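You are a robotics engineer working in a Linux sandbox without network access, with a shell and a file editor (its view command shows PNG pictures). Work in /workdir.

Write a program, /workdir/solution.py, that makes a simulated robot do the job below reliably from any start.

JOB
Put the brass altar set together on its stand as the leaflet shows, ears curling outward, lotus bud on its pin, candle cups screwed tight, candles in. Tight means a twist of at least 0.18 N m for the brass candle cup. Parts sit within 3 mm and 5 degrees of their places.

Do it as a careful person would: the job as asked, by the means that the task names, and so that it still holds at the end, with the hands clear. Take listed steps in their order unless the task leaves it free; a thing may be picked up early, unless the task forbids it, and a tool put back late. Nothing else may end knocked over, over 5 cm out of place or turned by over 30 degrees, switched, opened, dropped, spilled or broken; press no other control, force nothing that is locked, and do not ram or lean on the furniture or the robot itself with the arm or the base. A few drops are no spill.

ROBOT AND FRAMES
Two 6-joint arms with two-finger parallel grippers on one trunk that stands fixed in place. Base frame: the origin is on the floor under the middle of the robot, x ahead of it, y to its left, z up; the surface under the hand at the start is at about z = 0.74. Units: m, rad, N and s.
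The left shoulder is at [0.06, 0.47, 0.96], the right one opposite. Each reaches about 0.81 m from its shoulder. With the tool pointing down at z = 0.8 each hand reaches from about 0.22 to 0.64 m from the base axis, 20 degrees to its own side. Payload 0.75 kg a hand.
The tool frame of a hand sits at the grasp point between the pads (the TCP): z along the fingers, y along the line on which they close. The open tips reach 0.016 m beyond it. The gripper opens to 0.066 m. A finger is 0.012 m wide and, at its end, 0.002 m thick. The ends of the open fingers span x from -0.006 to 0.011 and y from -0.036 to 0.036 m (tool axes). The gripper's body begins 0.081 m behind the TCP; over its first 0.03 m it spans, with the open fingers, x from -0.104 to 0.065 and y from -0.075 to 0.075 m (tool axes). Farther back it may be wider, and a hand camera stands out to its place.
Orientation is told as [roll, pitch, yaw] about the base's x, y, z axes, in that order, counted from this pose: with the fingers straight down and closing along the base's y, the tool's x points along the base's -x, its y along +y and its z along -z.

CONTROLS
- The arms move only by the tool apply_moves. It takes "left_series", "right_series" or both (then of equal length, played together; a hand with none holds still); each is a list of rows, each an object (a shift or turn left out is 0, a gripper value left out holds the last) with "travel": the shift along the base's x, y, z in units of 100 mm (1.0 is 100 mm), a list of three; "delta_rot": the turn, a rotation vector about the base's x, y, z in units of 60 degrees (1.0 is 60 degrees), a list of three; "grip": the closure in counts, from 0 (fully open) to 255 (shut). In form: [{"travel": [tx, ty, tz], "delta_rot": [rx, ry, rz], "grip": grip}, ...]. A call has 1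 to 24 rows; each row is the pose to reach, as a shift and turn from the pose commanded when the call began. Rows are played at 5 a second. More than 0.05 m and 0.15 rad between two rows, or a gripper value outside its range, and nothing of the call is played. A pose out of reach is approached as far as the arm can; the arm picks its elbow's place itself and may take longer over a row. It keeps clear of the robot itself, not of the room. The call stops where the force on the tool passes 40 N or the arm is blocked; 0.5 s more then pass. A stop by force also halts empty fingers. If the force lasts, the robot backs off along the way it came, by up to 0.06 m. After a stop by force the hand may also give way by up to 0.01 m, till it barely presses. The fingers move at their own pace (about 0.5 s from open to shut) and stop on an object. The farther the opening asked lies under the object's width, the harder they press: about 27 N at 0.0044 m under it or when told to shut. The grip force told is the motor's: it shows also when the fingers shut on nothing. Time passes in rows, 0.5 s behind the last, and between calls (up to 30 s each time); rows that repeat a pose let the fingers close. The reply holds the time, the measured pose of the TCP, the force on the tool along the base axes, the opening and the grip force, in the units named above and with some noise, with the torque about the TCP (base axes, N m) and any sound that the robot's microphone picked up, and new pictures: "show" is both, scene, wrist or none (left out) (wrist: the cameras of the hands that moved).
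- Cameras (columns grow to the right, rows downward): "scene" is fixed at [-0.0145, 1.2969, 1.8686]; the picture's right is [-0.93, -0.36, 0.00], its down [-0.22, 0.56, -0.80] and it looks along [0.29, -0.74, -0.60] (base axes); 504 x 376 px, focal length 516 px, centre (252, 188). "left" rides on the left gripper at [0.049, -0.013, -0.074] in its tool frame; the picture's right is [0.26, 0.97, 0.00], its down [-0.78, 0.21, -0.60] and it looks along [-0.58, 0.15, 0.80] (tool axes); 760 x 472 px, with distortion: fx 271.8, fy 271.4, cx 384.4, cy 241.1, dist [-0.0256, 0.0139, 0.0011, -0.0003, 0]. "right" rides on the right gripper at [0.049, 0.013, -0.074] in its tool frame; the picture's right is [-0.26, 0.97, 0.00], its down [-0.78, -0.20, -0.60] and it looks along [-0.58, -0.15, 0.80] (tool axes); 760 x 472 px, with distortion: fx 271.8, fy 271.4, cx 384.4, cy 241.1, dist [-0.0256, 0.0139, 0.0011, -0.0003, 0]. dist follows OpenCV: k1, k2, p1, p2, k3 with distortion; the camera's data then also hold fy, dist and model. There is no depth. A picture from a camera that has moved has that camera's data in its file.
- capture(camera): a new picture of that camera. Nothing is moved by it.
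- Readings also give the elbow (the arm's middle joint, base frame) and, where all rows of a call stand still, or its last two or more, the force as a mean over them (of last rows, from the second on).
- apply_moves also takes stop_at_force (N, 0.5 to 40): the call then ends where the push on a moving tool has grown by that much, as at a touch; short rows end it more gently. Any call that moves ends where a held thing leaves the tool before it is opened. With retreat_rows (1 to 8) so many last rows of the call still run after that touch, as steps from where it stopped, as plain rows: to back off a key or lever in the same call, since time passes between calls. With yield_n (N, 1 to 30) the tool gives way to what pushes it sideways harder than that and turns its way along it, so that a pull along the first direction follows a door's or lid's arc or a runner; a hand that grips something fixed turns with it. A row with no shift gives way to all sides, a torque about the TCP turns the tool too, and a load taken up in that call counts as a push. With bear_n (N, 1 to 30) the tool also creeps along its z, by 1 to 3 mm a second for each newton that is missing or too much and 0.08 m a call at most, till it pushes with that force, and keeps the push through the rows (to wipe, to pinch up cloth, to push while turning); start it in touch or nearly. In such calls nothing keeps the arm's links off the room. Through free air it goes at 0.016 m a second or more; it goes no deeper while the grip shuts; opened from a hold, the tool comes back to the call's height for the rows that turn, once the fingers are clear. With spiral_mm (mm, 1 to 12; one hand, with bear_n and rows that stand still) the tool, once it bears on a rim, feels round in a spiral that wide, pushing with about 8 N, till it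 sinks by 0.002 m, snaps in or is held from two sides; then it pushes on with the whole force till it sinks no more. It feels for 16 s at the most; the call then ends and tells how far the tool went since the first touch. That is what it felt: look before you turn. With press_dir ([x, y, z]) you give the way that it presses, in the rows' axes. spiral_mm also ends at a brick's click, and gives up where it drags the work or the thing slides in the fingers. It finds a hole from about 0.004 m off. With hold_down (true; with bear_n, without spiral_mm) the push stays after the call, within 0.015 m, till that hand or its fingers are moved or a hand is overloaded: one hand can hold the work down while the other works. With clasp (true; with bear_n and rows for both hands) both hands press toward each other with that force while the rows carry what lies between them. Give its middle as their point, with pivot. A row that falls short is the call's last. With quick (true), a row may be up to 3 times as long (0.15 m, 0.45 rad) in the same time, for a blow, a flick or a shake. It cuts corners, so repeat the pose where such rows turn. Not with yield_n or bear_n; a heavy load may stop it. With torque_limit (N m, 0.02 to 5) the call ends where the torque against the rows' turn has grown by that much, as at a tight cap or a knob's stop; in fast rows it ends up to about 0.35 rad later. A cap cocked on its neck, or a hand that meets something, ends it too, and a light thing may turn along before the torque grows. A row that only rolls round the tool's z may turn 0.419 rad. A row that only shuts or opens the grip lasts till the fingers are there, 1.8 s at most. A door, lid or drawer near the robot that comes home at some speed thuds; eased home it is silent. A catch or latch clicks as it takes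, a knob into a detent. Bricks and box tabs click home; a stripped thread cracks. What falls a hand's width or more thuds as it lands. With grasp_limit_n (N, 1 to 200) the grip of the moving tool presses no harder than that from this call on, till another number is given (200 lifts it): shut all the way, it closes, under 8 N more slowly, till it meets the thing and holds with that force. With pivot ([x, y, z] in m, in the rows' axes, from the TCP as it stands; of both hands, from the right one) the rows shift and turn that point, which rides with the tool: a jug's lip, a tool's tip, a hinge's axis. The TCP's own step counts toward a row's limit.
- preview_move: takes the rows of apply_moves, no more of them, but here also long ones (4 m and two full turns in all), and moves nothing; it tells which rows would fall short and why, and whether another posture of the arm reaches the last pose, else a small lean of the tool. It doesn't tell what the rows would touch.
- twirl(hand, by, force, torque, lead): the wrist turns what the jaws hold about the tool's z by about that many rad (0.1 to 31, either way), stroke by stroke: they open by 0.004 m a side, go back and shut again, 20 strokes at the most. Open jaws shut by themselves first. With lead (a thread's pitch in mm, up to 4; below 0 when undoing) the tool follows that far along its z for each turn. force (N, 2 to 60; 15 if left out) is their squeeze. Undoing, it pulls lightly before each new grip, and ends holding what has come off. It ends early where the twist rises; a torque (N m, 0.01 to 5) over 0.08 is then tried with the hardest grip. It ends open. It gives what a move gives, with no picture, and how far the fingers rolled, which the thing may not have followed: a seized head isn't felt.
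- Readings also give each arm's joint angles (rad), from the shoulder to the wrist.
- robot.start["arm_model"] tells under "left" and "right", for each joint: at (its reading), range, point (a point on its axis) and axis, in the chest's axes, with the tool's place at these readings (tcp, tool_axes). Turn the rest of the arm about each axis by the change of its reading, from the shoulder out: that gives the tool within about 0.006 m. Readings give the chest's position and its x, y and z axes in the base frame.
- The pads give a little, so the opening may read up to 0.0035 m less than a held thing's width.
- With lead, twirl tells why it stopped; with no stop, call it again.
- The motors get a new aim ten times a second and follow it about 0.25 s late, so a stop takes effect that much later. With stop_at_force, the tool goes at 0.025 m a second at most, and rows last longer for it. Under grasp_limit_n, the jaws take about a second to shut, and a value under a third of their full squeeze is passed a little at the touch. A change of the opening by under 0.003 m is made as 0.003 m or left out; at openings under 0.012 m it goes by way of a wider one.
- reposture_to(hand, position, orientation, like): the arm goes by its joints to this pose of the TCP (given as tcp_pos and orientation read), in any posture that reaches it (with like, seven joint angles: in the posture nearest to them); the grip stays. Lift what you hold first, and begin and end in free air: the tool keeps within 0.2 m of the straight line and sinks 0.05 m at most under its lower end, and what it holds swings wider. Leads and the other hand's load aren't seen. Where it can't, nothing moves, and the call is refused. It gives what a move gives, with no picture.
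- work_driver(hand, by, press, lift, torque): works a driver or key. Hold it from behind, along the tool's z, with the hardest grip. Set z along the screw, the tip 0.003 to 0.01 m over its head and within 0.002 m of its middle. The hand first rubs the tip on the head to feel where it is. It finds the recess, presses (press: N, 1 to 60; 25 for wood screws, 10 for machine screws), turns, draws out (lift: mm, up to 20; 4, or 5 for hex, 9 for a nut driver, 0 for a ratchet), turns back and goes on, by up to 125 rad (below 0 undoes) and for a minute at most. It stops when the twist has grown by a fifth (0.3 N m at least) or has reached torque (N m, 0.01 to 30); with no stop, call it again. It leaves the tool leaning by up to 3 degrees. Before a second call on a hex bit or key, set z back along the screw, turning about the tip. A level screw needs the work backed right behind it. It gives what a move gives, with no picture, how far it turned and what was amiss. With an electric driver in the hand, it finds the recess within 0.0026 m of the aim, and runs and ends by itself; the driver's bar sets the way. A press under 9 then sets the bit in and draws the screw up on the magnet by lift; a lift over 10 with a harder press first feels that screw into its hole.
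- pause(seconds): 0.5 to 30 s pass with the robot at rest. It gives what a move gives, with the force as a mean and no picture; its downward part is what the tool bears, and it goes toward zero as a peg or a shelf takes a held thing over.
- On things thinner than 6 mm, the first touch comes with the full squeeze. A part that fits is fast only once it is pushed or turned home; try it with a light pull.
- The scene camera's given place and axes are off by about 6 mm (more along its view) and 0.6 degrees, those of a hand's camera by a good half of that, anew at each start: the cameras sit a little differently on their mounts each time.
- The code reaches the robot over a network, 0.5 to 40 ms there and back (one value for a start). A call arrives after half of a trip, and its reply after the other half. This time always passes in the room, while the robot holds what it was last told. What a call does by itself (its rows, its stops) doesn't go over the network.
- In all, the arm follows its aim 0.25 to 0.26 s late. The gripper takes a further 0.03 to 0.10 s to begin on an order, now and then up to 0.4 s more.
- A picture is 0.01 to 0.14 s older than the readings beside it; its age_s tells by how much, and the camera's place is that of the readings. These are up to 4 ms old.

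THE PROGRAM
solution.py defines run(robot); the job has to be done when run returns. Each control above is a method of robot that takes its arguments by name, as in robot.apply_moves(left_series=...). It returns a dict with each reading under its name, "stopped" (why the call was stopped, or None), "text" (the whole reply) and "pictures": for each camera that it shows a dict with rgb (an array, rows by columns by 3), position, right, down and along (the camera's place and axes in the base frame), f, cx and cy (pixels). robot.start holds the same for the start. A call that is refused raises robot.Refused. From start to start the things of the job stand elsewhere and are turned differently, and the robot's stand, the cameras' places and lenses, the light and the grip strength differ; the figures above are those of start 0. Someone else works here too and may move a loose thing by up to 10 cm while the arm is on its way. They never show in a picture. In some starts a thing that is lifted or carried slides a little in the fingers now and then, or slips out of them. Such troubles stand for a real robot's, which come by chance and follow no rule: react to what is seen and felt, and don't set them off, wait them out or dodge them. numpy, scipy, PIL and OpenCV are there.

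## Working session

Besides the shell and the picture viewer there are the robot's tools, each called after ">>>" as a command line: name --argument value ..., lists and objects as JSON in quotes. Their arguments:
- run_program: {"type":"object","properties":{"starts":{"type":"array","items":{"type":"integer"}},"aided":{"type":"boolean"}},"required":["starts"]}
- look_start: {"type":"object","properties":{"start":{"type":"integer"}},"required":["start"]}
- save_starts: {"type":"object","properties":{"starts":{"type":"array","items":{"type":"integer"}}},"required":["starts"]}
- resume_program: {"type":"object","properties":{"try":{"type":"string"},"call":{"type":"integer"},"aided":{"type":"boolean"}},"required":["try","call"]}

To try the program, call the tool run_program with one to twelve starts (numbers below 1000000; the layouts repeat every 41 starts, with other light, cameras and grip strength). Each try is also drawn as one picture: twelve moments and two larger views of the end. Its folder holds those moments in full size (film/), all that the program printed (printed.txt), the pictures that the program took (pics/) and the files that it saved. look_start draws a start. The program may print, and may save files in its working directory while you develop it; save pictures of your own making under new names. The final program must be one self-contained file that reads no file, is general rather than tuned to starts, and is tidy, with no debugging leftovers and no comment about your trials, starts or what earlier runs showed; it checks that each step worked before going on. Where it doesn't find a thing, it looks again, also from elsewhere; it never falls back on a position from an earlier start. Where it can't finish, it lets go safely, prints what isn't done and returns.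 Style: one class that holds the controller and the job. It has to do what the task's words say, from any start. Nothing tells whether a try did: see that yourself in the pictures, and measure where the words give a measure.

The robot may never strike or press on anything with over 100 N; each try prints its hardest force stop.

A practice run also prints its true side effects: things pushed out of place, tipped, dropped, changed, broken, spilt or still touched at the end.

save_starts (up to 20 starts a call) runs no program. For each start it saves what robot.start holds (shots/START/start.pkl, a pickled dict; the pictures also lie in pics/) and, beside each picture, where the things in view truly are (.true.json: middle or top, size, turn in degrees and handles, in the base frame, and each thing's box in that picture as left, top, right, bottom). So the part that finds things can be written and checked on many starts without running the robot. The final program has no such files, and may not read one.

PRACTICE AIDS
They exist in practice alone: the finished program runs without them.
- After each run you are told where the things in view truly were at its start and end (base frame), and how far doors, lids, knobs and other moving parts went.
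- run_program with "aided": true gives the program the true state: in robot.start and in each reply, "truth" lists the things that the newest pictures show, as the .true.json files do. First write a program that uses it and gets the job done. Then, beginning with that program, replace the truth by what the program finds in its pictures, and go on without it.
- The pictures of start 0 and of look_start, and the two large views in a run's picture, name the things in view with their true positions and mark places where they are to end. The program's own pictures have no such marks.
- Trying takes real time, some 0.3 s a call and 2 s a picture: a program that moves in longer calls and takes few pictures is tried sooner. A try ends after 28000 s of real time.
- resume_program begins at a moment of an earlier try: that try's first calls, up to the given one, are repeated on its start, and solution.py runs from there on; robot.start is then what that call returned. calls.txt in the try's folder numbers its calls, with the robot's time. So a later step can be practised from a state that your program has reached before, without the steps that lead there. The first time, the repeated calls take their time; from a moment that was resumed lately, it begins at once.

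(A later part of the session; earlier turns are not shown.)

```bash
cd /workdir && cat src/e_estimate.py src/a_head.py
```

```text
# ---------------------------------------------------------------- the job

def place_of(member):
    """The pose in the base frame of a member whose own pose is told in its parent's frame."""
    return member.local if member.parent is None else place_of(member.parent) @ member.local


def tumbled(thing):
    return thing.kind != 'ear' and place_of(thing)[2, 2] < 0.8


def ways_down(thing):
    """The poses, but for their place, in which a thing may be set down on the table."""
    return np.concatenate([rests(thing.kind)[::3]] + [poises(thing.kind, thing.shape)] * int(tumbled(thing)))


def cost_of(way):
    return way.cost


def doubt(across, up=0.1, lean=0.1, yaw=0.1):
    """Standard deviations of a pose, from mm and degrees."""
    return np.array([across * MM, across * MM, up * MM, lean * DEG, lean * DEG, yaw * DEG])


def leeway(thing, doubts):
    """A root of the covariance that doubts about a thing's pose make; a held thing turns about the pads."""
    held = thing.parent is not None and thing.parent.kind == 'arm'
    return lever((thing.local[:3, 3] - PAD * MM) * held) * doubts


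class AltarJob:
    """Keeps a joint estimate of the arms' errors and the parts' poses, and assembles the set with it."""

    def __init__(self, robot):
        self.robot, self.shapes, self.reply = robot, make_shapes(), robot.start
        self.grasps = {kind: make_grasps(kind) for kind in ORDER}
        self.members, self.things, self.spread = [], [], np.zeros((0, 0))
        self.arms = [self.enrol_arm(side) for side in ('left', 'right')]
        self.stand = self.enrol_thing('stand', upright(0.52, 0, TABLE, np.pi / 2), doubt(30, yaw=6))
        self.stand.done = True
        trunk = [lathe([(95, 0), (95, 260)], *arm.shoulder[:2] / MM) for arm in self.arms]
        self.fixtures = [(make_shape(trunk + [block([(186, 650, 0), (186, 650, 104)])]), upright(0, 0, TABLE))]
        self.surveys, self.setbacks, self.fallen, self.suspects = 0, 0, set(), []
        self.read(robot.start)

    # ------------------------------------------------------------ the estimate

    def enrol(self, doubts, **fields):
        first = len(self.spread)
        self.spread = block_diag(self.spread, np.diag(doubts ** 2))
        self.members.append(Record(slot=slice(first, len(self.spread)), **fields))
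        return self.members[-1]

    def enrol_arm(self, side):
        start = self.robot.start
        arm = self.enrol(ARM_DOUBT, kind='arm', parent=None, errors=np.zeros(len(ARM_DOUBT)),
                         **vars(make_arm(side, start)))
        self.load(arm, None)
        arm.q, pose = read_arm(arm, start)
        arm.aim = arm.q
        arm.camera = self.enrol(doubt(3, 3, 0.25, 0.25), kind='camera', parent=arm,
                                local=inv(pose) @ camera_pose(start['pictures'][side]))
        return arm

    def enrol_thing(self, kind, pose, doubts):
        self.things.append(self.enrol(doubts, kind=kind, shape=self.shapes[kind], parent=None, local=pose, done=False,
                                      twist=0.0))
        return self.things[-1]

    def restate(self, thing, pose, doubts, parent=None):
        """Forgets what was known of a thing's pose; the doubts are told in its parent's axes."""
        thing.parent, thing.local = parent, pose if parent is None else inv(place_of(parent)) @ pose
        self.spread[thing.slot], self.spread[:, thing.slot] = 0, 0
        self.loosen(thing, doubts)

    def locate(self, arm, q):
        """Takes new joint readings; the part of the arm's error that no model explains fades with the distance."""
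        kept = np.exp(-norm(q - arm.q))
        slack = np.arange(len(self.spread))[arm.slot][SLACK]
        self.spread[slack] *= kept
        self.spread[:, slack] *= kept
        self.spread[slack, slack] += (1 - kept ** 2) * ARM_DOUBT[SLACK] ** 2
        arm.errors[SLACK] *= kept
        arm.q, arm.local = q, true_pose(arm, q)
        changed = np.array([true_pose(arm, q, errors) for errors in arm.errors + 1e-5 * np.eye(len(arm.errors))])
        arm.slopes = gap(changed, arm.local).T / 1e-5

    def motion(self, member, point):
        """The step of a member about a point, in base axes, for a unit step of each unknown."""
        slopes = np.zeros((6, len(self.spread)))
        while member is not None:
            pose = place_of(member)
            own = member.slopes if member.kind == 'arm' else np.kron(np.eye(2), (pose @ inv(member.local))[:3, :3])
            slopes[:, member.slot], member = lever(point - pose[:3, 3]) @ own, member.parent
        return slopes

    def correct(self, link, spread, step, information):
        """Kalman update with a fitted step of the six combinations of unknowns in `link`."""
        gain = self.spread @ link.T
        change = gain @ np.linalg.solve(spread, step)
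        self.spread -= gain @ np.linalg.solve(np.eye(6) + information @ spread, information) @ gain.T
        for member in self.members:
            if member.kind == 'arm':
                member.errors += change[member.slot]
                member.local = true_pose(member, member.q)
            else:
                member.local = nudged(member.local, change[member.slot])

    def take_view(self, arm):
        """The arm's newest picture, without the fingers' part of it."""
        view = make_view(self.reply['pictures'][arm.side])
        view.arm, view.q, view.opening = arm, arm.q, arm.opening
        self.mask_fingers(view)
        return view

    def mask_fingers(self, view):
        view.pose = place_of(view.arm.camera)
        covered = silhouette(view, [solid * MM for solid in finger_solids(view.opening)], view.arm.local)
        view.free = cv2.erode(1 - covered, np.ones((7, 7)), borderValue=0).astype(np.float32)

    def scenery(self, without=()):
        return [(thing.shape, place_of(thing)) for thing in self.things if thing not in without]

    def loosen(self, thing, doubts):
        self.spread[thing.slot, thing.slot] += leeway(thing, doubts) @ leeway(thing, doubts).T

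    def measure(self, view, thing, slack=0.0, tries=1):
        """Fits one thing in a view, within the estimate's doubts and any slack beyond them."""
        view.pose, pose = place_of(view.arm.camera), place_of(thing)
        link = self.motion(thing, pose[:3, 3]) - self.motion(view.arm.camera, pose[:3, 3])
        distance, own = norm(pose[:3, 3] - view.pose[:3, 3]), link[:, thing.slot] @ leeway(thing, slack)
        error = np.repeat([0.1 * MM + distance / 1000, 0.2 * MM / thing.shape.radius], 3)
        spread = link @ self.spread @ link.T + np.diag(error ** 2) + own @ own.T
        return Record(link=link, spread=spread, **vars(fit(view, thing.shape, pose, spread, self.scenery([thing]), tries)))

    def observe(self, view, thing, least=0.35, slack=None):
        """Corrects the estimate by one thing if enough of its edges show; with slack, the thing may have moved."""
        found = self.measure(view, thing)
        if slack is not None:
            moved = self.measure(view, thing, slack, 4)
            if moved.support > max(found.support + 0.08, 0.35) and moved.count > 0.6 * found.count:
                self.loosen(thing, slack)
                found = moved
        found.taken = found.support > least and found.surprise < 6
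        if found.taken:
            self.correct(found.link, found.spread, found.step, found.information)
            view.pose = place_of(view.arm.camera)
        return found

    def calibrate_camera(self, arm, views):
        """Finds the camera's place on the hand from the open fingers, which stand still in its pictures."""
        still = np.percentile([view.rgb for view in views], 80, axis=0)
        view = make_view(dict(self.robot.start['pictures'][arm.side], rgb=still))
        view.foreground = np.clip((110 - still[..., 1]) / 60, 0, 1).astype(np.float32)
        fingers = make_shape(finger_solids(views[0].opening)[:4], rim_only=True)
        view.arm = arm
        return self.observe(view, self.enrol(doubt(0.1), kind='fingers', shape=fingers, parent=arm, local=frame()))
"""Puts the brass altar set together on its stand with two soft arms and their hand cameras."""
import itertools
from types import SimpleNamespace as Record

import cv2
import numpy as np
from numpy.linalg import inv, norm
from scipy.linalg import block_diag
from scipy.ndimage import gaussian_filter, maximum_filter
from scipy.optimize import linear_sum_assignment
from scipy.sparse.csgraph import dijkstra
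from scipy.spatial import ConvexHull
from scipy.spatial.transform import Rotation

MM = 0.001
DEG = np.pi / 180
TABLE = 0.74
UP = np.array([0.0, 0.0, 1.0])


# ---------------------------------------------------------------- rigid frames

def frame(place=(0, 0, 0), axes=np.eye(3)):
    """Homogeneous frames from places and axes; both may be stacks."""
    place, axes = np.asarray(place, float), np.asarray(axes, float)
    pose = np.zeros(np.broadcast_shapes(place.shape[:-1], axes.shape[:-2]) + (4, 4))
    pose[..., :3, :3], pose[..., :3, 3], pose[..., 3, 3] = axes, place, 1
    return pose


def turn(vector):
    return Rotation.from_rotvec(np.reshape(vector, (-1, 3))).as_matrix().reshape(np.shape(vector) + (3,))


def euler(order, *angles):
    """Axes after turns about the named axes, each taken along by the turns before it."""
    axes = np.eye(3)
    for name, angle in zip(order, angles):
        cross, angle = np.cross(np.eye(3), np.eye(3)['XYZ'.index(name)]), np.asarray(angle)[..., None, None]
        axes = axes @ (np.eye(3) + np.sin(angle) * cross + (1 - np.cos(angle)) * (cross @ cross))
    return axes


def upright(x, y, z, yaw=0.0):
    return frame(np.stack(np.broadcast_arrays(x, y, z), -1), euler('Z', yaw))


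def pointing(tilt, heading, roll=0.0):
    """Tool axes with the fingers tilted from straight down toward a heading."""
    return euler('ZYZ', heading, np.pi - tilt, roll)


def carry(pose, points):
    return np.asarray(points) @ pose[..., :3, :3].swapaxes(-1, -2) + pose[..., None, :3, 3]


def shifted(pose, shift):
    return frame(pose[..., :3, 3] + shift, pose[..., :3, :3])


def nudged(pose, step):
    """The pose after a shift and a turn about its own origin, both in the outer axes."""
    return frame(pose[..., :3, 3] + step[..., :3], turn(step[..., 3:]) @ pose[..., :3, :3])


def gap(goal, pose):
    """The step that nudges pose onto goal."""
    rotation = Rotation.from_matrix(goal[..., :3, :3] @ pose[..., :3, :3].swapaxes(-1, -2))
    return np.concatenate([goal[..., :3, 3] - pose[..., :3, 3], rotation.as_rotvec()], -1)


def wrap(angle):
    return (angle + np.pi) % (2 * np.pi) - np.pi


# ---------------------------------------------------------------- arm kinematics

def make_arm(side, start):
    """Link lengths, joint senses and ranges of one arm, taken from the robot's own description."""
    model = start['arm_model'][side]
    index = [i for i, axis in enumerate(model['axis']) if norm(axis) > 0.5]
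    points, axes = np.array(model['point'])[index], np.array(model['axis'])[index]
    upper, fore, hand = points[2] - points[1], points[4] - points[2], model['tcp'] - points[4]
    sense = np.sign([axes[0, 2], 1, 1, axes[3] @ fore, 1, axes[5] @ hand])
    outward = np.cross(axes[1], UP)
    return Record(
        side=side, index=index, sense=sense, shoulder=points[1] + start['chest position'],
        upper=norm(upper), fore=norm(fore), hand=norm(hand),
        crank=np.arctan2(upper @ outward, upper[2]) - model['at'][index[1]],
        limits=np.sort(np.array(model['range'])[index] * sense[:, None]).T)


def forward(arm, q):
    """Tool poses for joint angles: waist, shoulder, elbow, forearm roll, wrist pitch, wrist roll."""
    waist, shoulder, elbow, *wrist = np.moveaxis(q, -1, 0)
    fore = euler('ZY', waist, shoulder + elbow)
    axes = fore @ euler('ZYZ', *wrist)
    upper = euler('ZY', waist, shoulder + arm.crank)
    return frame(arm.shoulder + arm.upper * upper[..., 2] + arm.fore * fore[..., 2] + arm.hand * axes[..., 2], axes)


def inverse(arm, pose, near=np.zeros(6)):
    """Joint angles for tool poses, the wrist on the branch nearer to `near`; the elbow is straight out of reach."""
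    x, y, z = np.moveaxis(pose[..., :3, 3] - arm.hand * pose[..., :3, 2] - arm.shoulder, -1, 0)
    span = np.sqrt(x * x + y * y + z * z)
    bend = np.arccos(np.clip((span ** 2 - arm.upper ** 2 - arm.fore ** 2) / (2 * arm.upper * arm.fore), -1, 1))
    lean = np.arccos(z / span) - np.arctan2(arm.fore * np.sin(bend), arm.upper + arm.fore * np.cos(bend))
    waist = np.arctan2(y, x)
    m = euler('ZY', waist, lean + bend).swapaxes(-1, -2) @ pose[..., :3, :3]
    roll = np.arctan2(m[..., 1, 2], m[..., 0, 2])
    twist = wrap(np.arctan2(m[..., 1, 0] - m[..., 0, 1], m[..., 0, 0] + m[..., 1, 1]) - roll)
    flip = abs(wrap(roll - near[..., 3])) > np.pi / 2
    pitch = np.arccos(np.clip(m[..., 2, 2], -1, 1)) * (1 - 2 * flip)
    return np.stack([waist, lean - arm.crank, bend + arm.crank,
                     wrap(roll + np.pi * flip), pitch, wrap(twist + np.pi * flip)], -1)


def gravity_torques(arm, q, load=0.0):
    """The torques on the joints from the weight of the arm and of a load at the TCP."""
    upper, fore = euler('ZY', q[..., 0], q[..., 1] + arm.crank), euler('ZY', q[..., 0], q[..., 1] + q[..., 2])
    wrist = fore @ euler('ZY', q[..., 3], q[..., 4])
    hand = wrist @ euler('Z', q[..., 5]) @ (HAND_MOMENT + load * arm.hand * UP)
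    lower = hand + (FORE_MOMENT + load * arm.fore) * fore[..., 2]
    whole = lower + (UPPER_MOMENT + load * arm.upper) * upper[..., 2]
    pairs = zip((whole, whole, lower, hand, hand, hand),
                (UP, fore[..., 1], fore[..., 1], fore[..., 2], wrist[..., 1], wrist[..., 2]))
    return np.stack([moment[..., 0] * axis[..., 1] - moment[..., 1] * axis[..., 0] for moment, axis in pairs], -1)


UPPER_MOMENT, FORE_MOMENT, HAND_MOMENT = 6.6, 4.5, np.array([-0.07, 0.0, 0.7])
SHOULDER_STRENGTH = 12.1  # N m; the shoulder holds more, but does not lift it
SOFTNESS = np.array([0.1, 0.135, 0.1, 0.6, 0.45, 0.6]) * DEG  # per N m
FRICTION = np.array([0.07, 0.18, 0.18, 0.15, 0.17, 0.2]) * DEG  # of the unloaded joints
LAG_DOUBT = np.array([[0.1, 0.25, 0.2, 0.2, 0.2, 0.2], [0.06, 0.18, 0.15, 0.1, 0.1, 0.1]]).T * DEG
JOINTS, BASE, PLAY, SLACK = slice(0, 6), slice(6, 12), slice(12, 15), slice(15, 21)
ARM_DOUBT = np.r_[np.array([1.5, 1, 1, 3, 3, 3.5]) * DEG, np.array([5, 5, 2]) * MM, [0.4 * DEG] * 3,
                  [0.6 * DEG] * 3, [0.8 * MM] * 3, [0.25 * DEG] * 3]


def joint_lags(arm, q):
    """Each joint's sag under the weight that it bears, and its friction, which grows with that weight."""
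    sag = -SOFTNESS * gravity_torques(arm, q, arm.weight)
    return sag + arm.lags[:, 0], FRICTION + 0.55 * abs(sag) + arm.lags[:, 1]


def joint_errors(arm, errors, q):
    """The joints' offsets, with the play of the wrist taken up by the hand's weight."""
    return errors[JOINTS] + np.r_[0, 0, 0, errors[PLAY]] * np.tanh(gravity_torques(arm, q) / 0.03)


def base_error(arm, errors):
    return nudged(frame(arm.shoulder), errors[BASE]) @ frame(-arm.shoulder)


def true_pose(arm, q, errors=None):
    """Where the tool really is at joint readings q."""
    errors = arm.errors if errors is None else errors
    return nudged(base_error(arm, errors) @ forward(arm, q + joint_errors(arm, errors, q)), errors[SLACK])


def joints_for(arm, pose, near=np.zeros(6)):
    """The joint readings at which the tool really has this pose."""
    q = inverse(arm, inv(base_error(arm, arm.errors)) @ nudged(pose, -arm.errors[SLACK]), near)
    return q - joint_errors(arm, arm.errors, q - arm.errors[JOINTS])


def give(arm):
    """How far the tool gives way upward to a push of one newton."""
    return SOFTNESS @ (gravity_torques(arm, arm.q, 1) - gravity_torques(arm, arm.q)) ** 2


def overload(arm, q, weight):
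    return abs(gravity_torques(arm, q, weight)[..., 1]) - SHOULDER_STRENGTH


def sparing_joints(arm, poses):
    """Joint readings for nearby poses; where the shoulder can't lift its load, the tool leans back so that it needn't."""
    leans = np.outer(np.arange(0, 30, 0.25) * DEG, np.r_[0, 0, 0, euler('Z', arm.q[0])[:, 1]])
    q = joints_for(arm, nudged(poses[:, None], leans), arm.q)
    able = (overload(arm, q, arm.weight) < 0) | (q[..., 1] > arm.q[1] - 0.3 * DEG)
    return q[np.arange(len(q)), able.argmax(1)]


def read_arm(arm, reply):
    """Joint readings, refined by the finer reading of the tool's pose, and that pose."""
    q = np.array(reply[arm.side + '_joint angles'])[arm.index] * arm.sense
    pose = frame(reply[arm.side + '_tcp_pos'], euler('ZYX', *reply[arm.side + '_orientation'][::-1]) @ pointing(0, 0))
    weight = np.array([1, 1, 1, 0.1, 0.1, 0.1]) * 10
    here = forward(arm, q)
    slope = gap(forward(arm, q + 1e-5 * np.eye(6)), here).T / 1e-5 * weight[:, None]
    return q + np.linalg.solve(slope.T @ slope + np.eye(6), slope.T @ (gap(pose, here) * weight)), pose
```

```bash
cd /workdir/dev && timeout 300 python3 lk.py 038_start118 k=1.2 r=0 c=2 350 377 382 429; ls -la v/a.png; cat lk.py | head -60; cat overlay.py
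```

```text
-rw-r--r-- 1 agent agent 2814461 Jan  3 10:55 v/a.png
"""lk.py TAG [k=zoom] [r=half size px] [c=cols] [raw] n1 n2 ...: crops of looks with the model drawn"""
from lib import *
def looks(tag): return {l.n:l for l in pickle.load(open(run_dir(tag)+'/looks.pkl','rb'))}
def view_of(L,l):
    o=with_rgb([o for n,kw,o in L if o['n']==l.n][0]); v=make_view(o['pictures'][l.side]); v.pose=l.pose; return v
if __name__=='__main__':
    tag=sys.argv[1]; opt=dict(k=3,r=70,c=3); opt.update({a.split('=')[0]:float(a.split('=')[1]) for a in sys.argv[2:] if '=' in a}); ns=[int(a) for a in sys.argv[2:] if a.isdigit()]
    L=load_log(tag); K=looks(tag); S=make_shapes(); ims=[]
    for n in ns:
        l=K[n]; v=view_of(L,l); kind,T=l.things[l.target]; u,w=project(v,carry(T,S[kind].middle[None])+opt.get('dz',0)*MM*UP)[0]; r=opt['r']
        roi=(u-r,w-r,u+r,w+r) if r else None
        if 'raw' in sys.argv or 'both' in sys.argv: ims.append(label(draw(v,[],opt['k'],roi,flip=False),n))
        if 'raw' not in sys.argv: ims.append(label(draw(v,[(S[k],T) for k,T in l.things],opt['k'],roi,flip=False),n))
    save(ims,int(opt['c']))

import pickle,time,os,traceback
np.set_printoptions(suppress=True,precision=1,linewidth=200)
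K6=np.array([1e3]*3+[57.3]*3)
class Logged:
    def __init__(s,robot,first=0):
        s.r=robot; s.start=robot.start; s.Refused=robot.Refused; s.log=[]; s.n=first-1; s.note('start',{},robot.start)
    def note(s,name,kw,o):
        s.n+=1; o['n']=s.n
        d={k:v for k,v in o.items() if k!='pictures'}; d['pictures']={h:{k:v for k,v in p.items() if k!='rgb'} for h,p in o.get('pictures',{}).items()}
        s.log.append((name,kw,d))
        if o.get('stopped') or 'out of reach' in o.get('text',''): print('   !! #%d'%s.n,o.get('stopped'),[l for l in o['text'].split('\n') if 'reach' in l])
        for l in o.get('text','').split('\n'):
            if 'sound' in l.lower() or 'heard' in l.lower(): print('   ~~ #%d'%s.n,l)
    def __getattr__(s,name):
        def f(**kw):
            try: o=getattr(s.r,name)(**kw)
            except s.Refused as e: s.n+=1; print('   !! refused',e); raise
            s.note(name,kw,o); return o
        return f
    def save(s): pickle.dump(s.log,open('log.pkl','wb'))
def state_of(job):
    d={k:v for k,v in vars(job).items() if k not in('robot','shapes','grasps','reply','views')}
    return d
class Dev(AltarJob):
    verbose=True
    def checkpoint(s,tag=''):
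        n=s.robot.n; os.makedirs('ck',exist_ok=True); import gzip
        pickle.dump(state_of(s),gzip.open('ck/%d.pkl'%n,'wb',1)); print('CK #%d t=%.0f'%(n,s.reply['t']),tag)
    def truth_near(s,thing):
        c=carry(place_of(thing),thing.shape.middle[None])[0]
        T=[t for t in s.reply.get('truth',[]) if thing.kind in t['name'] and not(thing.kind=='candle' and 'cup' in t['name'])]
        if not T: return ''
        t=min(T,key=lambda t:norm(t['centre']-c)); return 'true %s z%s tilt %s yaw %s'%(np.array(t['centre'][:2])*1e3,np.array(t.get('foot_top_z',0))*1e3-740,t.get('tilt'),t.get('yaw'))
    def observe(s,view,thing,*a,**k):
        before=thing.local; f=AltarJob.observe(s,view,thing,*a,**k); s.seen.append((thing,f,before)); return f
    def snap(s,arm):
        s.seen=[]; v=AltarJob.snap(s,arm); s.last=v; return v
    def look(s,arm,target,*a,**k):
        r=AltarJob.look(s,arm,target,*a,**k); T=place_of(target)
        s.looks.append(Record(n=s.robot.n,side=arm.side,pose=s.last.pose,tool=arm.local,opening=arm.opening,things=[(t.kind,place_of(t)) for t in s.things],target=s.things.index(target) if target in s.things else -1))
        f=[f for t,f,b in s.seen if t is target][-1]; st=[f for t,f,b in s.seen if t is s.stand]
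        bad=' '.join('%s:%.2f'%(t.kind,f.support) for t,f,b in s.seen if f.count>30 and not f.taken and t is not target)
        print('  look #%d %s sup %.2f n%d sur %.1f step %s | stand %s | at %s lean %.1f'%(s.robot.n,target.kind,f.support,f.count,f.surprise,f.step*K6,'%.2f %.1f'%(st[0].support,st[0].surprise) if st else '',(T[:3,3]-TABLE*UP)*1e3,np.degrees(np.arccos(min(1,T[2,2])))),s.truth_near(target),('bad '+bad) if bad else '')
        return r
    def glide(s,arm,goal,*a,**k):
        r=AltarJob.glide(s,arm,goal,*a,**k)
        if s.verbose: print('    glide #%d z %.1f err %s F %s'%(s.robot.n,goal[2,3]*1e3-740,gap(arm.local,goal)*K6,np.array(s.reply[arm.side+'_contact_force'])),'lags',*['%.2f/%.2f'%tuple(x) for x in np.degrees(arm.lags[1:3])])
        return r
    def swing(s,arm,q):
        q0=arm.q
        try: AltarJob.swing(s,arm,q)
        except s.robot.Refused: print('   from',np.degrees(q0),'to',np.degrees(q)); raise
        if s.verbose: print('    swing #%d %s q %s miss %s'%(s.robot.n,arm.side,np.degrees(q).round().astype(int),np.degrees(q-arm.q)))
    def grip(s,arm,*a,**k):
        AltarJob.grip(s,arm,*a,**k); print('    grip #%d open %.1f force %.1f'%(s.robot.n,arm.opening*1e3,s.reply[arm.side+'_finger_force']))
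    def wind(s,st,a0,angle,**k):
        r=AltarJob.wind(s,st,a0,angle,**k); arm=st.arm
        if arm.opening<.03: print('    wind #%d to %.0f twist %.2f err %s F %s'%(s.robot.n,np.degrees(angle),r,gap(arm.local,upright(*place_of(st.cup)[:3,3],angle)@st.hold)*K6,np.array(s.reply[arm.side+'_contact_force'])))
        return r
    def best_stroke(s,cup):
        st=AltarJob.best_stroke(s,cup); print('STROKE',st.arm.side,'half %.0f tilt %.0f cost %.1f'%(np.degrees(st.half),np.degrees(np.arccos(-st.hold[2,2])),st.cost)); return st
    def step(s):
        s.checkpoint(); return AltarJob.step(s)
    def survey(s):
        t=time.process_time(); AltarJob.survey(s); print('SURVEY %d cpu %.0f:'%(s.surveys,time.process_time()-t),' '.join('%s(%.0f,%.0f)'%(t.kind,*place_of(t)[:2,3]*1e3) for t in s.things if not t.done))
    def pick(s,m):
        T=m.path[2]; print('PICK %s %s at %s cost %.1f tilt %.0f head %.0f -> %s %s'%(m.thing.kind,m.arm.side,place_of(m.thing)[:2,3]*1e3,m.cost,np.degrees(np.arccos(-T[2,2])),np.degrees(np.arctan2(T[1,2],T[0,2])),'seat' if m.seat.final else 'relay',place_of(m.seat)[:2,3]*1e3))
        return AltarJob.pick(s,m)
def begin(robot,resume=None):
    if resume:
        import gzip
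        tag,n=resume; job=Dev.__new__(Dev); vars(job).update(pickle.load(gzip.open('/workdir/runs/%s/ck/%d.pkl'%(tag,n))))
        job.robot=Logged(robot,n); job.shapes=make_shapes(); job.grasps={k:make_grasps(k) for k in ORDER}; job.seen=[]; job.looks=[]
        for t in job.things: t.shape=job.shapes[t.kind]; vars(t).setdefault('twist',0.0)
        if not hasattr(job,'surveys'):
            job.surveys=1
            for a in job.arms: a.lags=np.zeros((6,2)); a.lag_spread=LAG_DOUBT[:, None] ** 2 * np.eye(2)
        vars(job).setdefault('fallen',set()); job.suspects=[]; job.stand.done=True; job.read(robot.start)
    else:
        Dev.seen=[]; job=Dev(Logged(robot)); job.looks=[]; job.seen=[]
    return job
_state_of=state_of
def state_of(job): return {k:v for k,v in _state_of(job).items() if k not in('seen','looks','last')}
def finish(job):
    job.robot.save(); pickle.dump(job.looks,open('looks.pkl','wb'))
WANT=dict(bell=(135,791),vase=(135,828),pan=(135,858),neck=(135,878),cup=(135,907),candle=(135,937.5),pot=(0,807),ear=(61.5,846),lid=(0,862),bud=(0,895))
def verdict(job):
    T={}
    for cam in('scene','left','right'):
        for t in job.robot.capture(camera=cam).get('truth',[]): T[tuple(t['centre'])]=t
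    T=list(T.values()); kind=lambda t:next((k for k in ORDER if k in t['name']),None)
    B=[np.array(t['centre'])*1e3 for t in T if kind(t)=='bell']
    if len(B)<2: return print('VERDICT no truth',len(T))
    c=(B[0]+B[1])/2; u=(B[0]-B[1])/norm(B[0]-B[1]); out=[]; n=0; worst=(0,0)
    for t in T:
        k=kind(t)
        if k is None or 'holder' in t['name'] or 'block' in t['name']: continue
        p=np.array(t['centre'])*1e3; a=(p-c)@u; e=norm(c+u*np.sign(a)*WANT[k][0]+UP*(WANT[k][1]-c[2])-p); n+=1
        dy=abs((t['yaw']-np.degrees(np.arctan2(u[1],u[0]))+90)%180-90) if k in('pot','ear','lid') else 0
        if e>2.6 or t['tilt']>4 or dy>4: out.append('%s off %.1f tilt %d yaw %.0f'%(k,e,t['tilt'],dy))
        else: worst=(max(worst[0],e),max(worst[1],t['tilt'],dy))
    print('VERDICT %d seen, worst %.1f mm %.0f deg, twists %s'%(n,*worst,['%.2f'%t.twist for t in job.mounted('cup')]),'BAD(%d) '%len(out)+'; '.join(out[:3]) if out else 'OK')
import builtins
NOTES=[]
def print(*a,**k):
    builtins.print(*a,**k)
    if a and isinstance(a[0],str) and a[0]=='Trouble:': NOTES.append('#%d %s'%(JOB[0].robot.n,a[1]))
JOB=[]
def play_out(job,work):
    JOB.append(job)
    try: work()
    except Exception: traceback.print_exc(file=__import__('sys').stdout); NOTES.append(traceback.format_exc()[-300:])
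    print('\n'*1800,end=''); print('; '.join(NOTES)[:600]); verdict(job); finish(job)
```

View /workdir/dev/v/a.png

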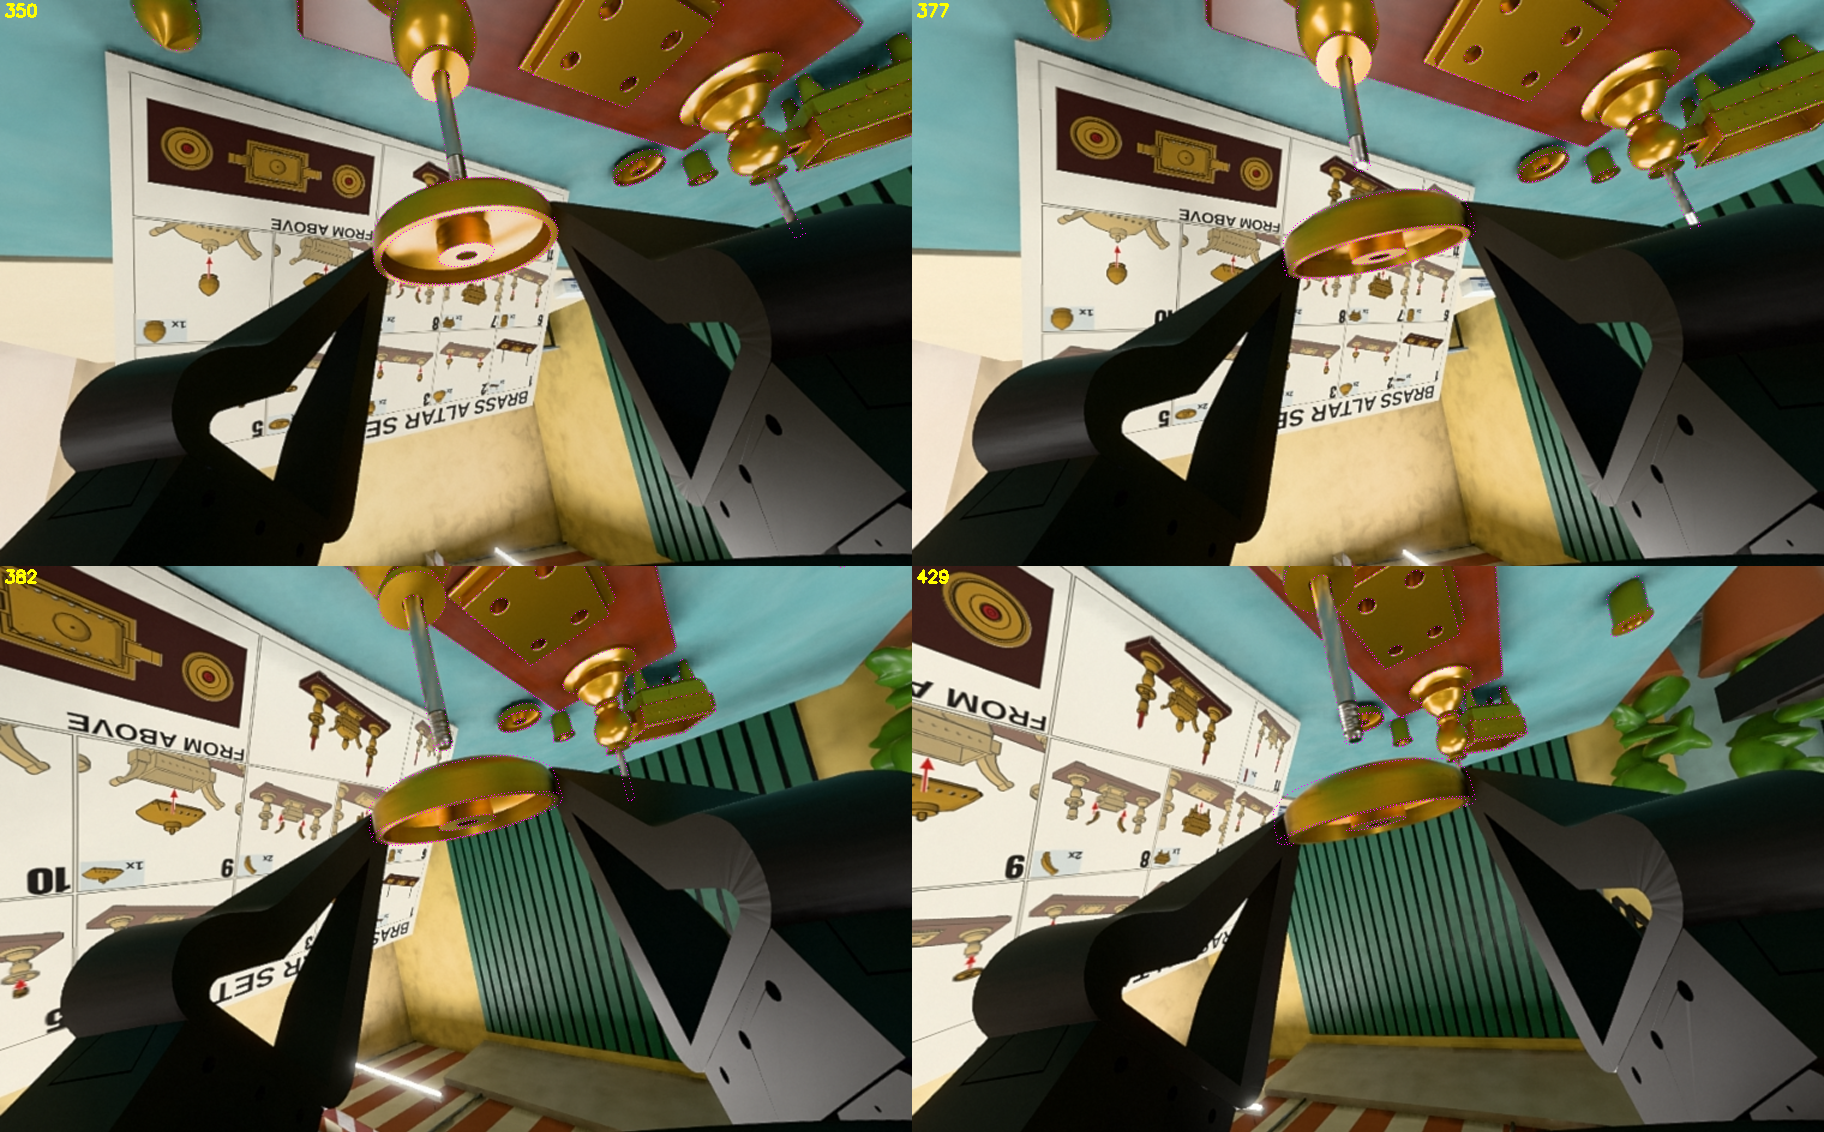

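```bash
cd /workdir/runs/038_start118 && grep -n "PICK\|look\|Trouble\|grip #\|swing" printed.txt | awk -F: '$1>0' | sed -n '/PICK pan/,$p' | cut -c1-230 | head -90
```

```text
304:PICK pan right at [ 553.5 -356.3] cost 0.5 tilt 37 head 76 -> seat [581.2 -76.9]
305:    swing #331 right q [ 24  22  90  23  33 -35] miss [ 0.4 -0.3  0.4  0.2  0.1 -0.4]
306:    swing #332 right q [ 10  30  92  35  42 -73] miss [-0.2  0.1 -0.3 -0.1  0.4 -0.1]
307:    swing #333 right q [  -5   37   94   48   52 -111] miss [-0.1  0.1  0.1  0.4 -0.1 -0.5]
308:    grip #334 open 65.9 force 0.0
310:  look #336 pan sup 0.56 n294 sur 1.7 step [-0.1 -0.5  0.4  0.6 -0.3  0.1] | stand  | at [ 553.4 -356.6    0. ] lean 0.0 true [ 553. -355.] z[ 0. 15.] tilt 0 yaw 111.0 
312:  look #338 pan sup 0.57 n348 sur 1.4 step [ 0.3  0.1  0.2  0.5 -0.1 -0.1] | stand  | at [ 553.9 -356.4    0. ] lean 0.0 true [ 553. -355.] z[ 0. 15.] tilt 0 yaw 111.0 
315:    grip #341 open 57.0 force 32.2
318:  look #344 pan sup 0.60 n337 sur 0.5 step [-0.3 -0.6  0.3  0.1  0.1 -0. ] | stand  | at [ 553.3 -357.5   31.3] lean 0.3 true [ 552. -356.] z[31. 46.] tilt 0 yaw 110.0 
319:    swing #345 right q [ 13  33  88  30  41 -62] miss [-0.1  0.   0.   0.   0.2  0.1]
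320:    swing #346 right q [ 28  27  82  10  34 -15] miss [ 0.1 -0.1 -0.1 -0.7  0.2  0.8]
321:    swing #347 right q [37 38 63  0 41  1] miss [-0.4 -0.1  0.1  0.6 -0.5 -0.7]
322:  look #348 pan sup 0.62 n343 sur 0.7 step [-0.3 -0.  -0.2 -0.1  0.5  0.1] | stand 0.69 0.7 | at [578.3 -77.2 179.7] lean 0.8 true [579. -74.] z[179. 195.] tilt 0 yaw 72.0 
324:  look #350 pan sup 0.63 n343 sur 0.2 step [-0.1  0.  -0.   0.   0.1 -0.1] | stand 0.70 1.0 | at [582.6 -78.6 170.8] lean 0.2 true [583. -76.] z[170. 186.] tilt 1 yaw 72.0 
338:  look #375 pan sup 0.65 n324 sur 1.6 step [-5.8 -3.7  2.2 -8.8  9.8 -0.6] | stand 0.69 0.4 | at [575.6 -80.1 152.5] lean 12.2 true [580. -75.] z[143. 174.] tilt 12 yaw 75.0 
340:  look #377 pan sup 0.67 n326 sur 1.1 step [ 0.7  0.5 -0.3  0.7 -0.5  0.1] | stand 0.69 0.5 | at [575.4 -80.3 182.9] lean 12.5 true [580. -75.] z[173. 204.] tilt 12 yaw 74.0 
341:    swing #378 right q [ 27  27  83  11  33 -16] miss [ 0.2 -0.1  0.3 -0.1 -0.1  0.4]
342:    swing #379 right q [ 30  37  71  43  34 -57] miss [-0.3 -0.1  0.1  0.7 -0.5 -0.7]
343:  look #380 pan sup 0.53 n324 sur 0.9 step [ 0.1 -0.1  0.1  0.3  0.2  0.6] | stand 0.69 0.8 | at [578.1 -74.9 180.2] lean 0.8 true [580. -69.] z[179. 194.] tilt 0 yaw 97.0 
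345:  look #382 pan sup 0.55 n325 sur 0.9 step [ 0.1 -0.2  0.   0.1  0.2  0.7] | stand 0.71 1.1 | at [580.2 -74.8 170.7] lean 0.5 true [583. -69.] z[169. 185.] tilt 1 yaw 96.0 
352:  look #399 pan sup 0.56 n325 sur 1.7 step [-0.  -0.3  0.  -0.6  0.6  0.6] | stand 0.71 0.6 | at [580.3 -76.9 162.2] lean 0.3 true [583. -71.] z[161. 176.] tilt 1 yaw 96.0 
354:  look #401 pan sup 0.55 n327 sur 1.0 step [-0.1 -0.5  0.1 -0.4  0.4  0.6] | stand 0.67 0.8 | at [581.5 -77.3 181.8] lean 0.9 true [584. -71.] z[180. 196.] tilt 0 yaw 96.0 
355:    swing #402 right q [ 29  39  69  48  38 -65] miss [-0.1 -0.   0.1  0.6  0.2 -0.6]
356:  look #403 pan sup 0.55 n324 sur 0.4 step [ 0.  -0.1  0.1 -0.1  0.   0.5] | stand 0.67 0.4 | at [581.5 -76.8 180.5] lean 0.3 true [584. -70.] z[178. 194.] tilt 1 yaw 102.0 
358:  look #405 pan sup 0.54 n323 sur 0.6 step [ 0.1 -0.2  0.   0.1  0.1  0.4] | stand 0.68 0.6 | at [581.1 -77.2 170.1] lean 0.2 true [583. -70.] z[168. 184.] tilt 1 yaw 106.0 
366:  look #423 pan sup 0.47 n274 sur 3.6 step [-0.1 -0.8  0.  -1.7  0.8 -0.1] | stand 0.70 0.2 | at [580.2 -77.2 162.2] lean 0.8 true [582. -70.] z[160. 177.] tilt 2 yaw 106.0 
368:  look #425 pan sup 0.45 n227 sur 1.4 step [-0.1 -0.7  0.  -1.2  0.8  0.1] | stand 0.67 0.6 | at [582.2 -78.  183.9] lean 2.5 true [584. -70.] z[181. 198.] tilt 2 yaw 106.0 
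369:    swing #426 right q [ 26  44  60  54  52 -79] miss [ 0.  -0.1  0.1 -0.   0.1 -0.1]
370:  look #427 pan sup 0.44 n229 sur 2.3 step [-0.5 -1.6  0.1 -0.1 -0.2  0. ] | stand 0.67 1.1 | at [581.4 -78.  180.7] lean 0.2 true [582. -68.] z[179. 196.] tilt 1 yaw 116.0 
372:  look #429 pan sup 0.47 n220 sur 1.4 step [-0.3 -1.   0.1 -0.   0.1 -0. ] | stand 0.65 0.4 | at [580.  -77.3 172.1] lean 0.4 true [582. -67.] z[170. 187.] tilt 1 yaw 112.0 
381:  look #448 pan sup 0.34 n104 sur 4.6 step [-0.2 -0.4  0.9 -1.9  0.2 -0.1] | stand 0.69 0.6 | at [578.5 -75.4 161.7] lean 0.9 true [580. -65.] z[158. 178.] tilt 4 yaw 113.0 
383:  look #450 pan sup 0.62 n87 sur 1.7 step [-0.7  3.5 -0.3 -5.5  0.4 -4.2] | stand 0.64 0.9 | at [581.4 -74.5 181.7] lean 6.7 true [584. -67.] z[178. 198.] tilt 4 yaw 113.0 
384:    swing #451 right q [ 23  47  59  64  56 -89] miss [ 0.   0.1 -0.1  0.2  0.1  0.3]
385:  look #452 pan sup 0.58 n103 sur 1.0 step [-0.3 -2.1  0.3  0.7 -0.1 -0.3] | stand 0.65 0.6 | at [581.7 -79.2 181.6] lean 0.9 true [583. -70.] z[179. 198.] tilt 3 yaw 121.0 
387:  look #454 pan sup 0.57 n104 sur 0.6 step [-0.1 -0.8  0.2  0.4 -0.   0.1] | stand 0.66 0.6 | at [580.7 -76.9 171.2] lean 0.5 true [582. -67.] z[169. 186.] tilt 2 yaw 121.0 
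393:  look #470 pan sup 0.51 n91 sur 0.9 step [ 0.1 -0.2  0.1  0.7 -0.1 -1.1] | stand 0.69 0.6 | at [577.6 -77.1 162.6] lean 1.1 true [579. -67.] z[160. 177.] tilt 1 yaw 122.0 
395:  look #472 pan sup 0.52 n103 sur 1.1 step [-0.1 -0.4  0.5  1.3 -0.2  0.4] | stand 0.67 0.4 | at [580.1 -76.9 183.5] lean 2.0 true [582. -67.] z[181. 197.] tilt 1 yaw 121.0 
396:Trouble: the pan does not go in
397:    swing #473 right q [ 59  36  64  34  28 -39] miss [-0.  -0.1 -0.6 -0.  -0.5 -0.3]
399:    swing #475 right q [ 58  37  70  19  19 -26] miss [ 0.1 -0.1  0.5 -0.3  0.1  0.1]
400:    swing #476 right q [ 57  38  76   4  10 -13] miss [-0.1 -0.  -0.1 -0.2  0.7 -0.1]
401:    swing #477 right q [ 56  40  81 -10   1   0] miss [ 0.  -0.1  0.3 -7.1 -0.1  7.4]
402:    swing #477 right q [ 56  40  81 -10   1   0] miss [ 0.  -0.1  0.3 -7.1 -0.1  7.4]
404:    swing #479 right q [ 55  41  87 -20  -8   8] miss [-0.  -0.1  0.   1.   0.2 -1.1]
405:    swing #480 right q [ 54  42  93 -37 -18  23] miss [-0.3 -0.  -0.  -0.8  0.   0.8]
406:    swing #481 right q [ 53  43  98 -54 -27  39] miss [-0.   0.1  0.1  0.7 -0.3 -0.6]
407:    swing #481 right q [ 53  43  98 -54 -27  39] miss [-0.   0.1  0.1  0.7 -0.3 -0.6]
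418:    grip #492 open 65.9 force 0.1
421:    swing #497 right q [ 41  20 117 -49  -8  38] miss [ 0.1 -0.1 -0.1 -0.3 -0.  -0.2]
422:    swing #498 right q [ 33   0 126 -50  17  47] miss [-0.1 -0.   0.1 -0.5 -0.   0.9]
423:    swing #499 right q [ 16  -7 113 -25  46  23] miss [-0.  -0.  -0.1  0.1 -0.  -0.1]
424:    swing #500 right q [  0 -15 100   0  75   0] miss [-0.2  0.1 -0.1  0.3  0.1 -0.7]
425:    swing #501 left q [-35  15  79 -16  97 -46] miss [ 0.1  0.4 -0.2 -0.2  0.6  0.2]
426:    swing #503 left q [-38   4  94  -2  98  -8] miss [-0.3  0.1 -0.1 -0.1 -0.3 -0.1]
427:    swing #505 left q [-30  15  80   4 109  20] miss [ 0.2 -0.2  0.3  0.  -0.2  0.2]
428:    swing #507 left q [-48  14  82  13 105  43] miss [ 0.2  0.1 -0.1 -0.1  0.3 -0.1]
429:    swing #509 left q [-29  27  61  13 107  33] miss [-0.4 -0.   0.1  0.4 -0.1 -0.2]
430:    swing #511 left q [-32  27  62  17 106  61] miss [ 0.1 -0.1  0.  -0.2 -0.2 -0. ]
431:    swing #512 left q [-35  27  62  21 105  88] miss [ 0.1  0.  -0.1 -0.   0.2  0.1]
432:    swing #514 left q [-13   8  88  11  94  77] miss [ 0.1 -0.2  0.3  0.1 -0.1  0.4]
433:    swing #516 left q [-19 -13 110 -16  63  41] miss [-0.2  0.1 -0.1 -0.1 -0.  -0.1]
434:    swing #518 left q [  0 -15 100   0  75   0] miss [ 0.2  0.1 -0.1  0.   0.2  0.1]
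435:    swing #519 right q [20  3 85  9 87 26] miss [ 0.2  0.1 -0.  -0.2 -0.   0.1]
436:    swing #520 right q [40 22 69 18 99 52] miss [-0.3  0.2 -0.3  0.1  0.1 -0.1]
437:    swing #522 right q [43 10 86  4 99 14] miss [ 0.5 -0.1  0.2  0.1 -0.2  0.5]
438:    swing #524 right q [ 36  21  72  -2 112 -15] miss [ 0.1 -0.2  0.3  0.1 -0.4 -0.2]
439:    swing #526 right q [ 52  22  70 -12 110 -40] miss [-0.4  0.1 -0.1  0.   0.2  0.1]
440:    swing #528 right q [ 34  34  50 -13 113 -29] miss [ 0.4 -0.2  0.3  0.2 -0.2 -0.1]
441:    swing #530 right q [ 37  34  49 -17 112 -57] miss [-0.  -0.2  0.4 -0.1 -0.1  0. ]
442:    swing #531 right q [ 39  35  48 -21 112 -86] miss [ 0.  -0.1 -0.1  0.   0.1 -0.1]
443:    swing #533 right q [ 20  10  85 -10  96 -70] miss [-0.5 -0.  -0.  -0.2 -0.2 -0.1]
444:    swing #535 right q [ 28  -9 107  13  60 -31] miss [ 0.3  0.1 -0.2 -0.1  0.2  0.2]
447:PICK pan right at [366.4  50.1] cost 0.3 tilt 37 head 90 -> seat [580.7 -77.7]
448:    swing #537 right q [ 50  40  88  49  30 -77] miss [-0.1  0.2 -0.3  0.  -0.1 -0.2]
449:    grip #538 open 65.9 force 0.1
451:  look #540 pan sup 0.49 n296 sur 0.7 step [ 0.1 -0.2 -0.1  0.1 -0.3 -0.1] | stand 0.63 1.7 | at [366.4  49.9   0.4] lean 0.3 true [366.  53.] z[ 0. 15.] tilt 0 yaw 114.0 
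453:  look #542 pan sup 0.51 n346 sur 0.7 step [-0.  -0.1 -0.2 -0.1 -0.2 -0.6] | stand 0.60 0.9 | at [366.4  49.7   0.4] lean 0.2 true [366.  53.] z[ 0. 15.] tilt 0 yaw 114.0 
457:    grip #546 open 57.2 force 32.0
460:  look #549 pan sup 0.59 n373 sur 4.2 step [ 0.1 -0.6 -6.5 -2.3 -0.7  0.4] | stand 0.64 1.4 | at [367.1  48.4  23.9] lean 2.4 true [367.  53.] z[22. 40.] tilt 2 yaw 111.0 
461:    swing #550 right q [ 54  38  95  31  13 -38] miss [0.1 0.  0.  0.1 0.1 0.1]
462:    swing #551 right q [ 27  23  77   9  41 -14] miss [ 0.5  0.3 -0.  -1.1  0.2  0.7]
465:Trouble: the pan has slipped
466:    grip #553 open 15.9 force 0.0
467:    swing #556 right q [  0 -15 100   0  75   0] miss [-0.   0.1 -0.  -0.1  0.2  0. ]
468:    swing #557 left q [-38  22  69 -17 100 -50] miss [ 0.3  0.1 -0.2 -0.1  0.2 -0. ]
469:    swing #559 left q [-41  10  85  -3  99 -11] miss [-0.4 -0.2  0.3  0.2 -0.2 -0.2]
470:    swing #561 left q [-34  22  71   3 113  17] miss [ 0.2 -0.1  0.1 -0.2 -0.3 -0.1]
471:    swing #563 left q [-50  21  71  13 109  42] miss [ 0.3  0.1 -0.3  0.1  0.2 -0. ]
472:    swing #565 left q [-32  35  48  13 113  31] miss [-0.3 -0.2  0.3 -0.2 -0.2 -0.1]
473:    swing #567 left q [-35  35  47  17 112  59] miss [ 0.  -0.1  0.1  0.3  0.1  0.2]
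```

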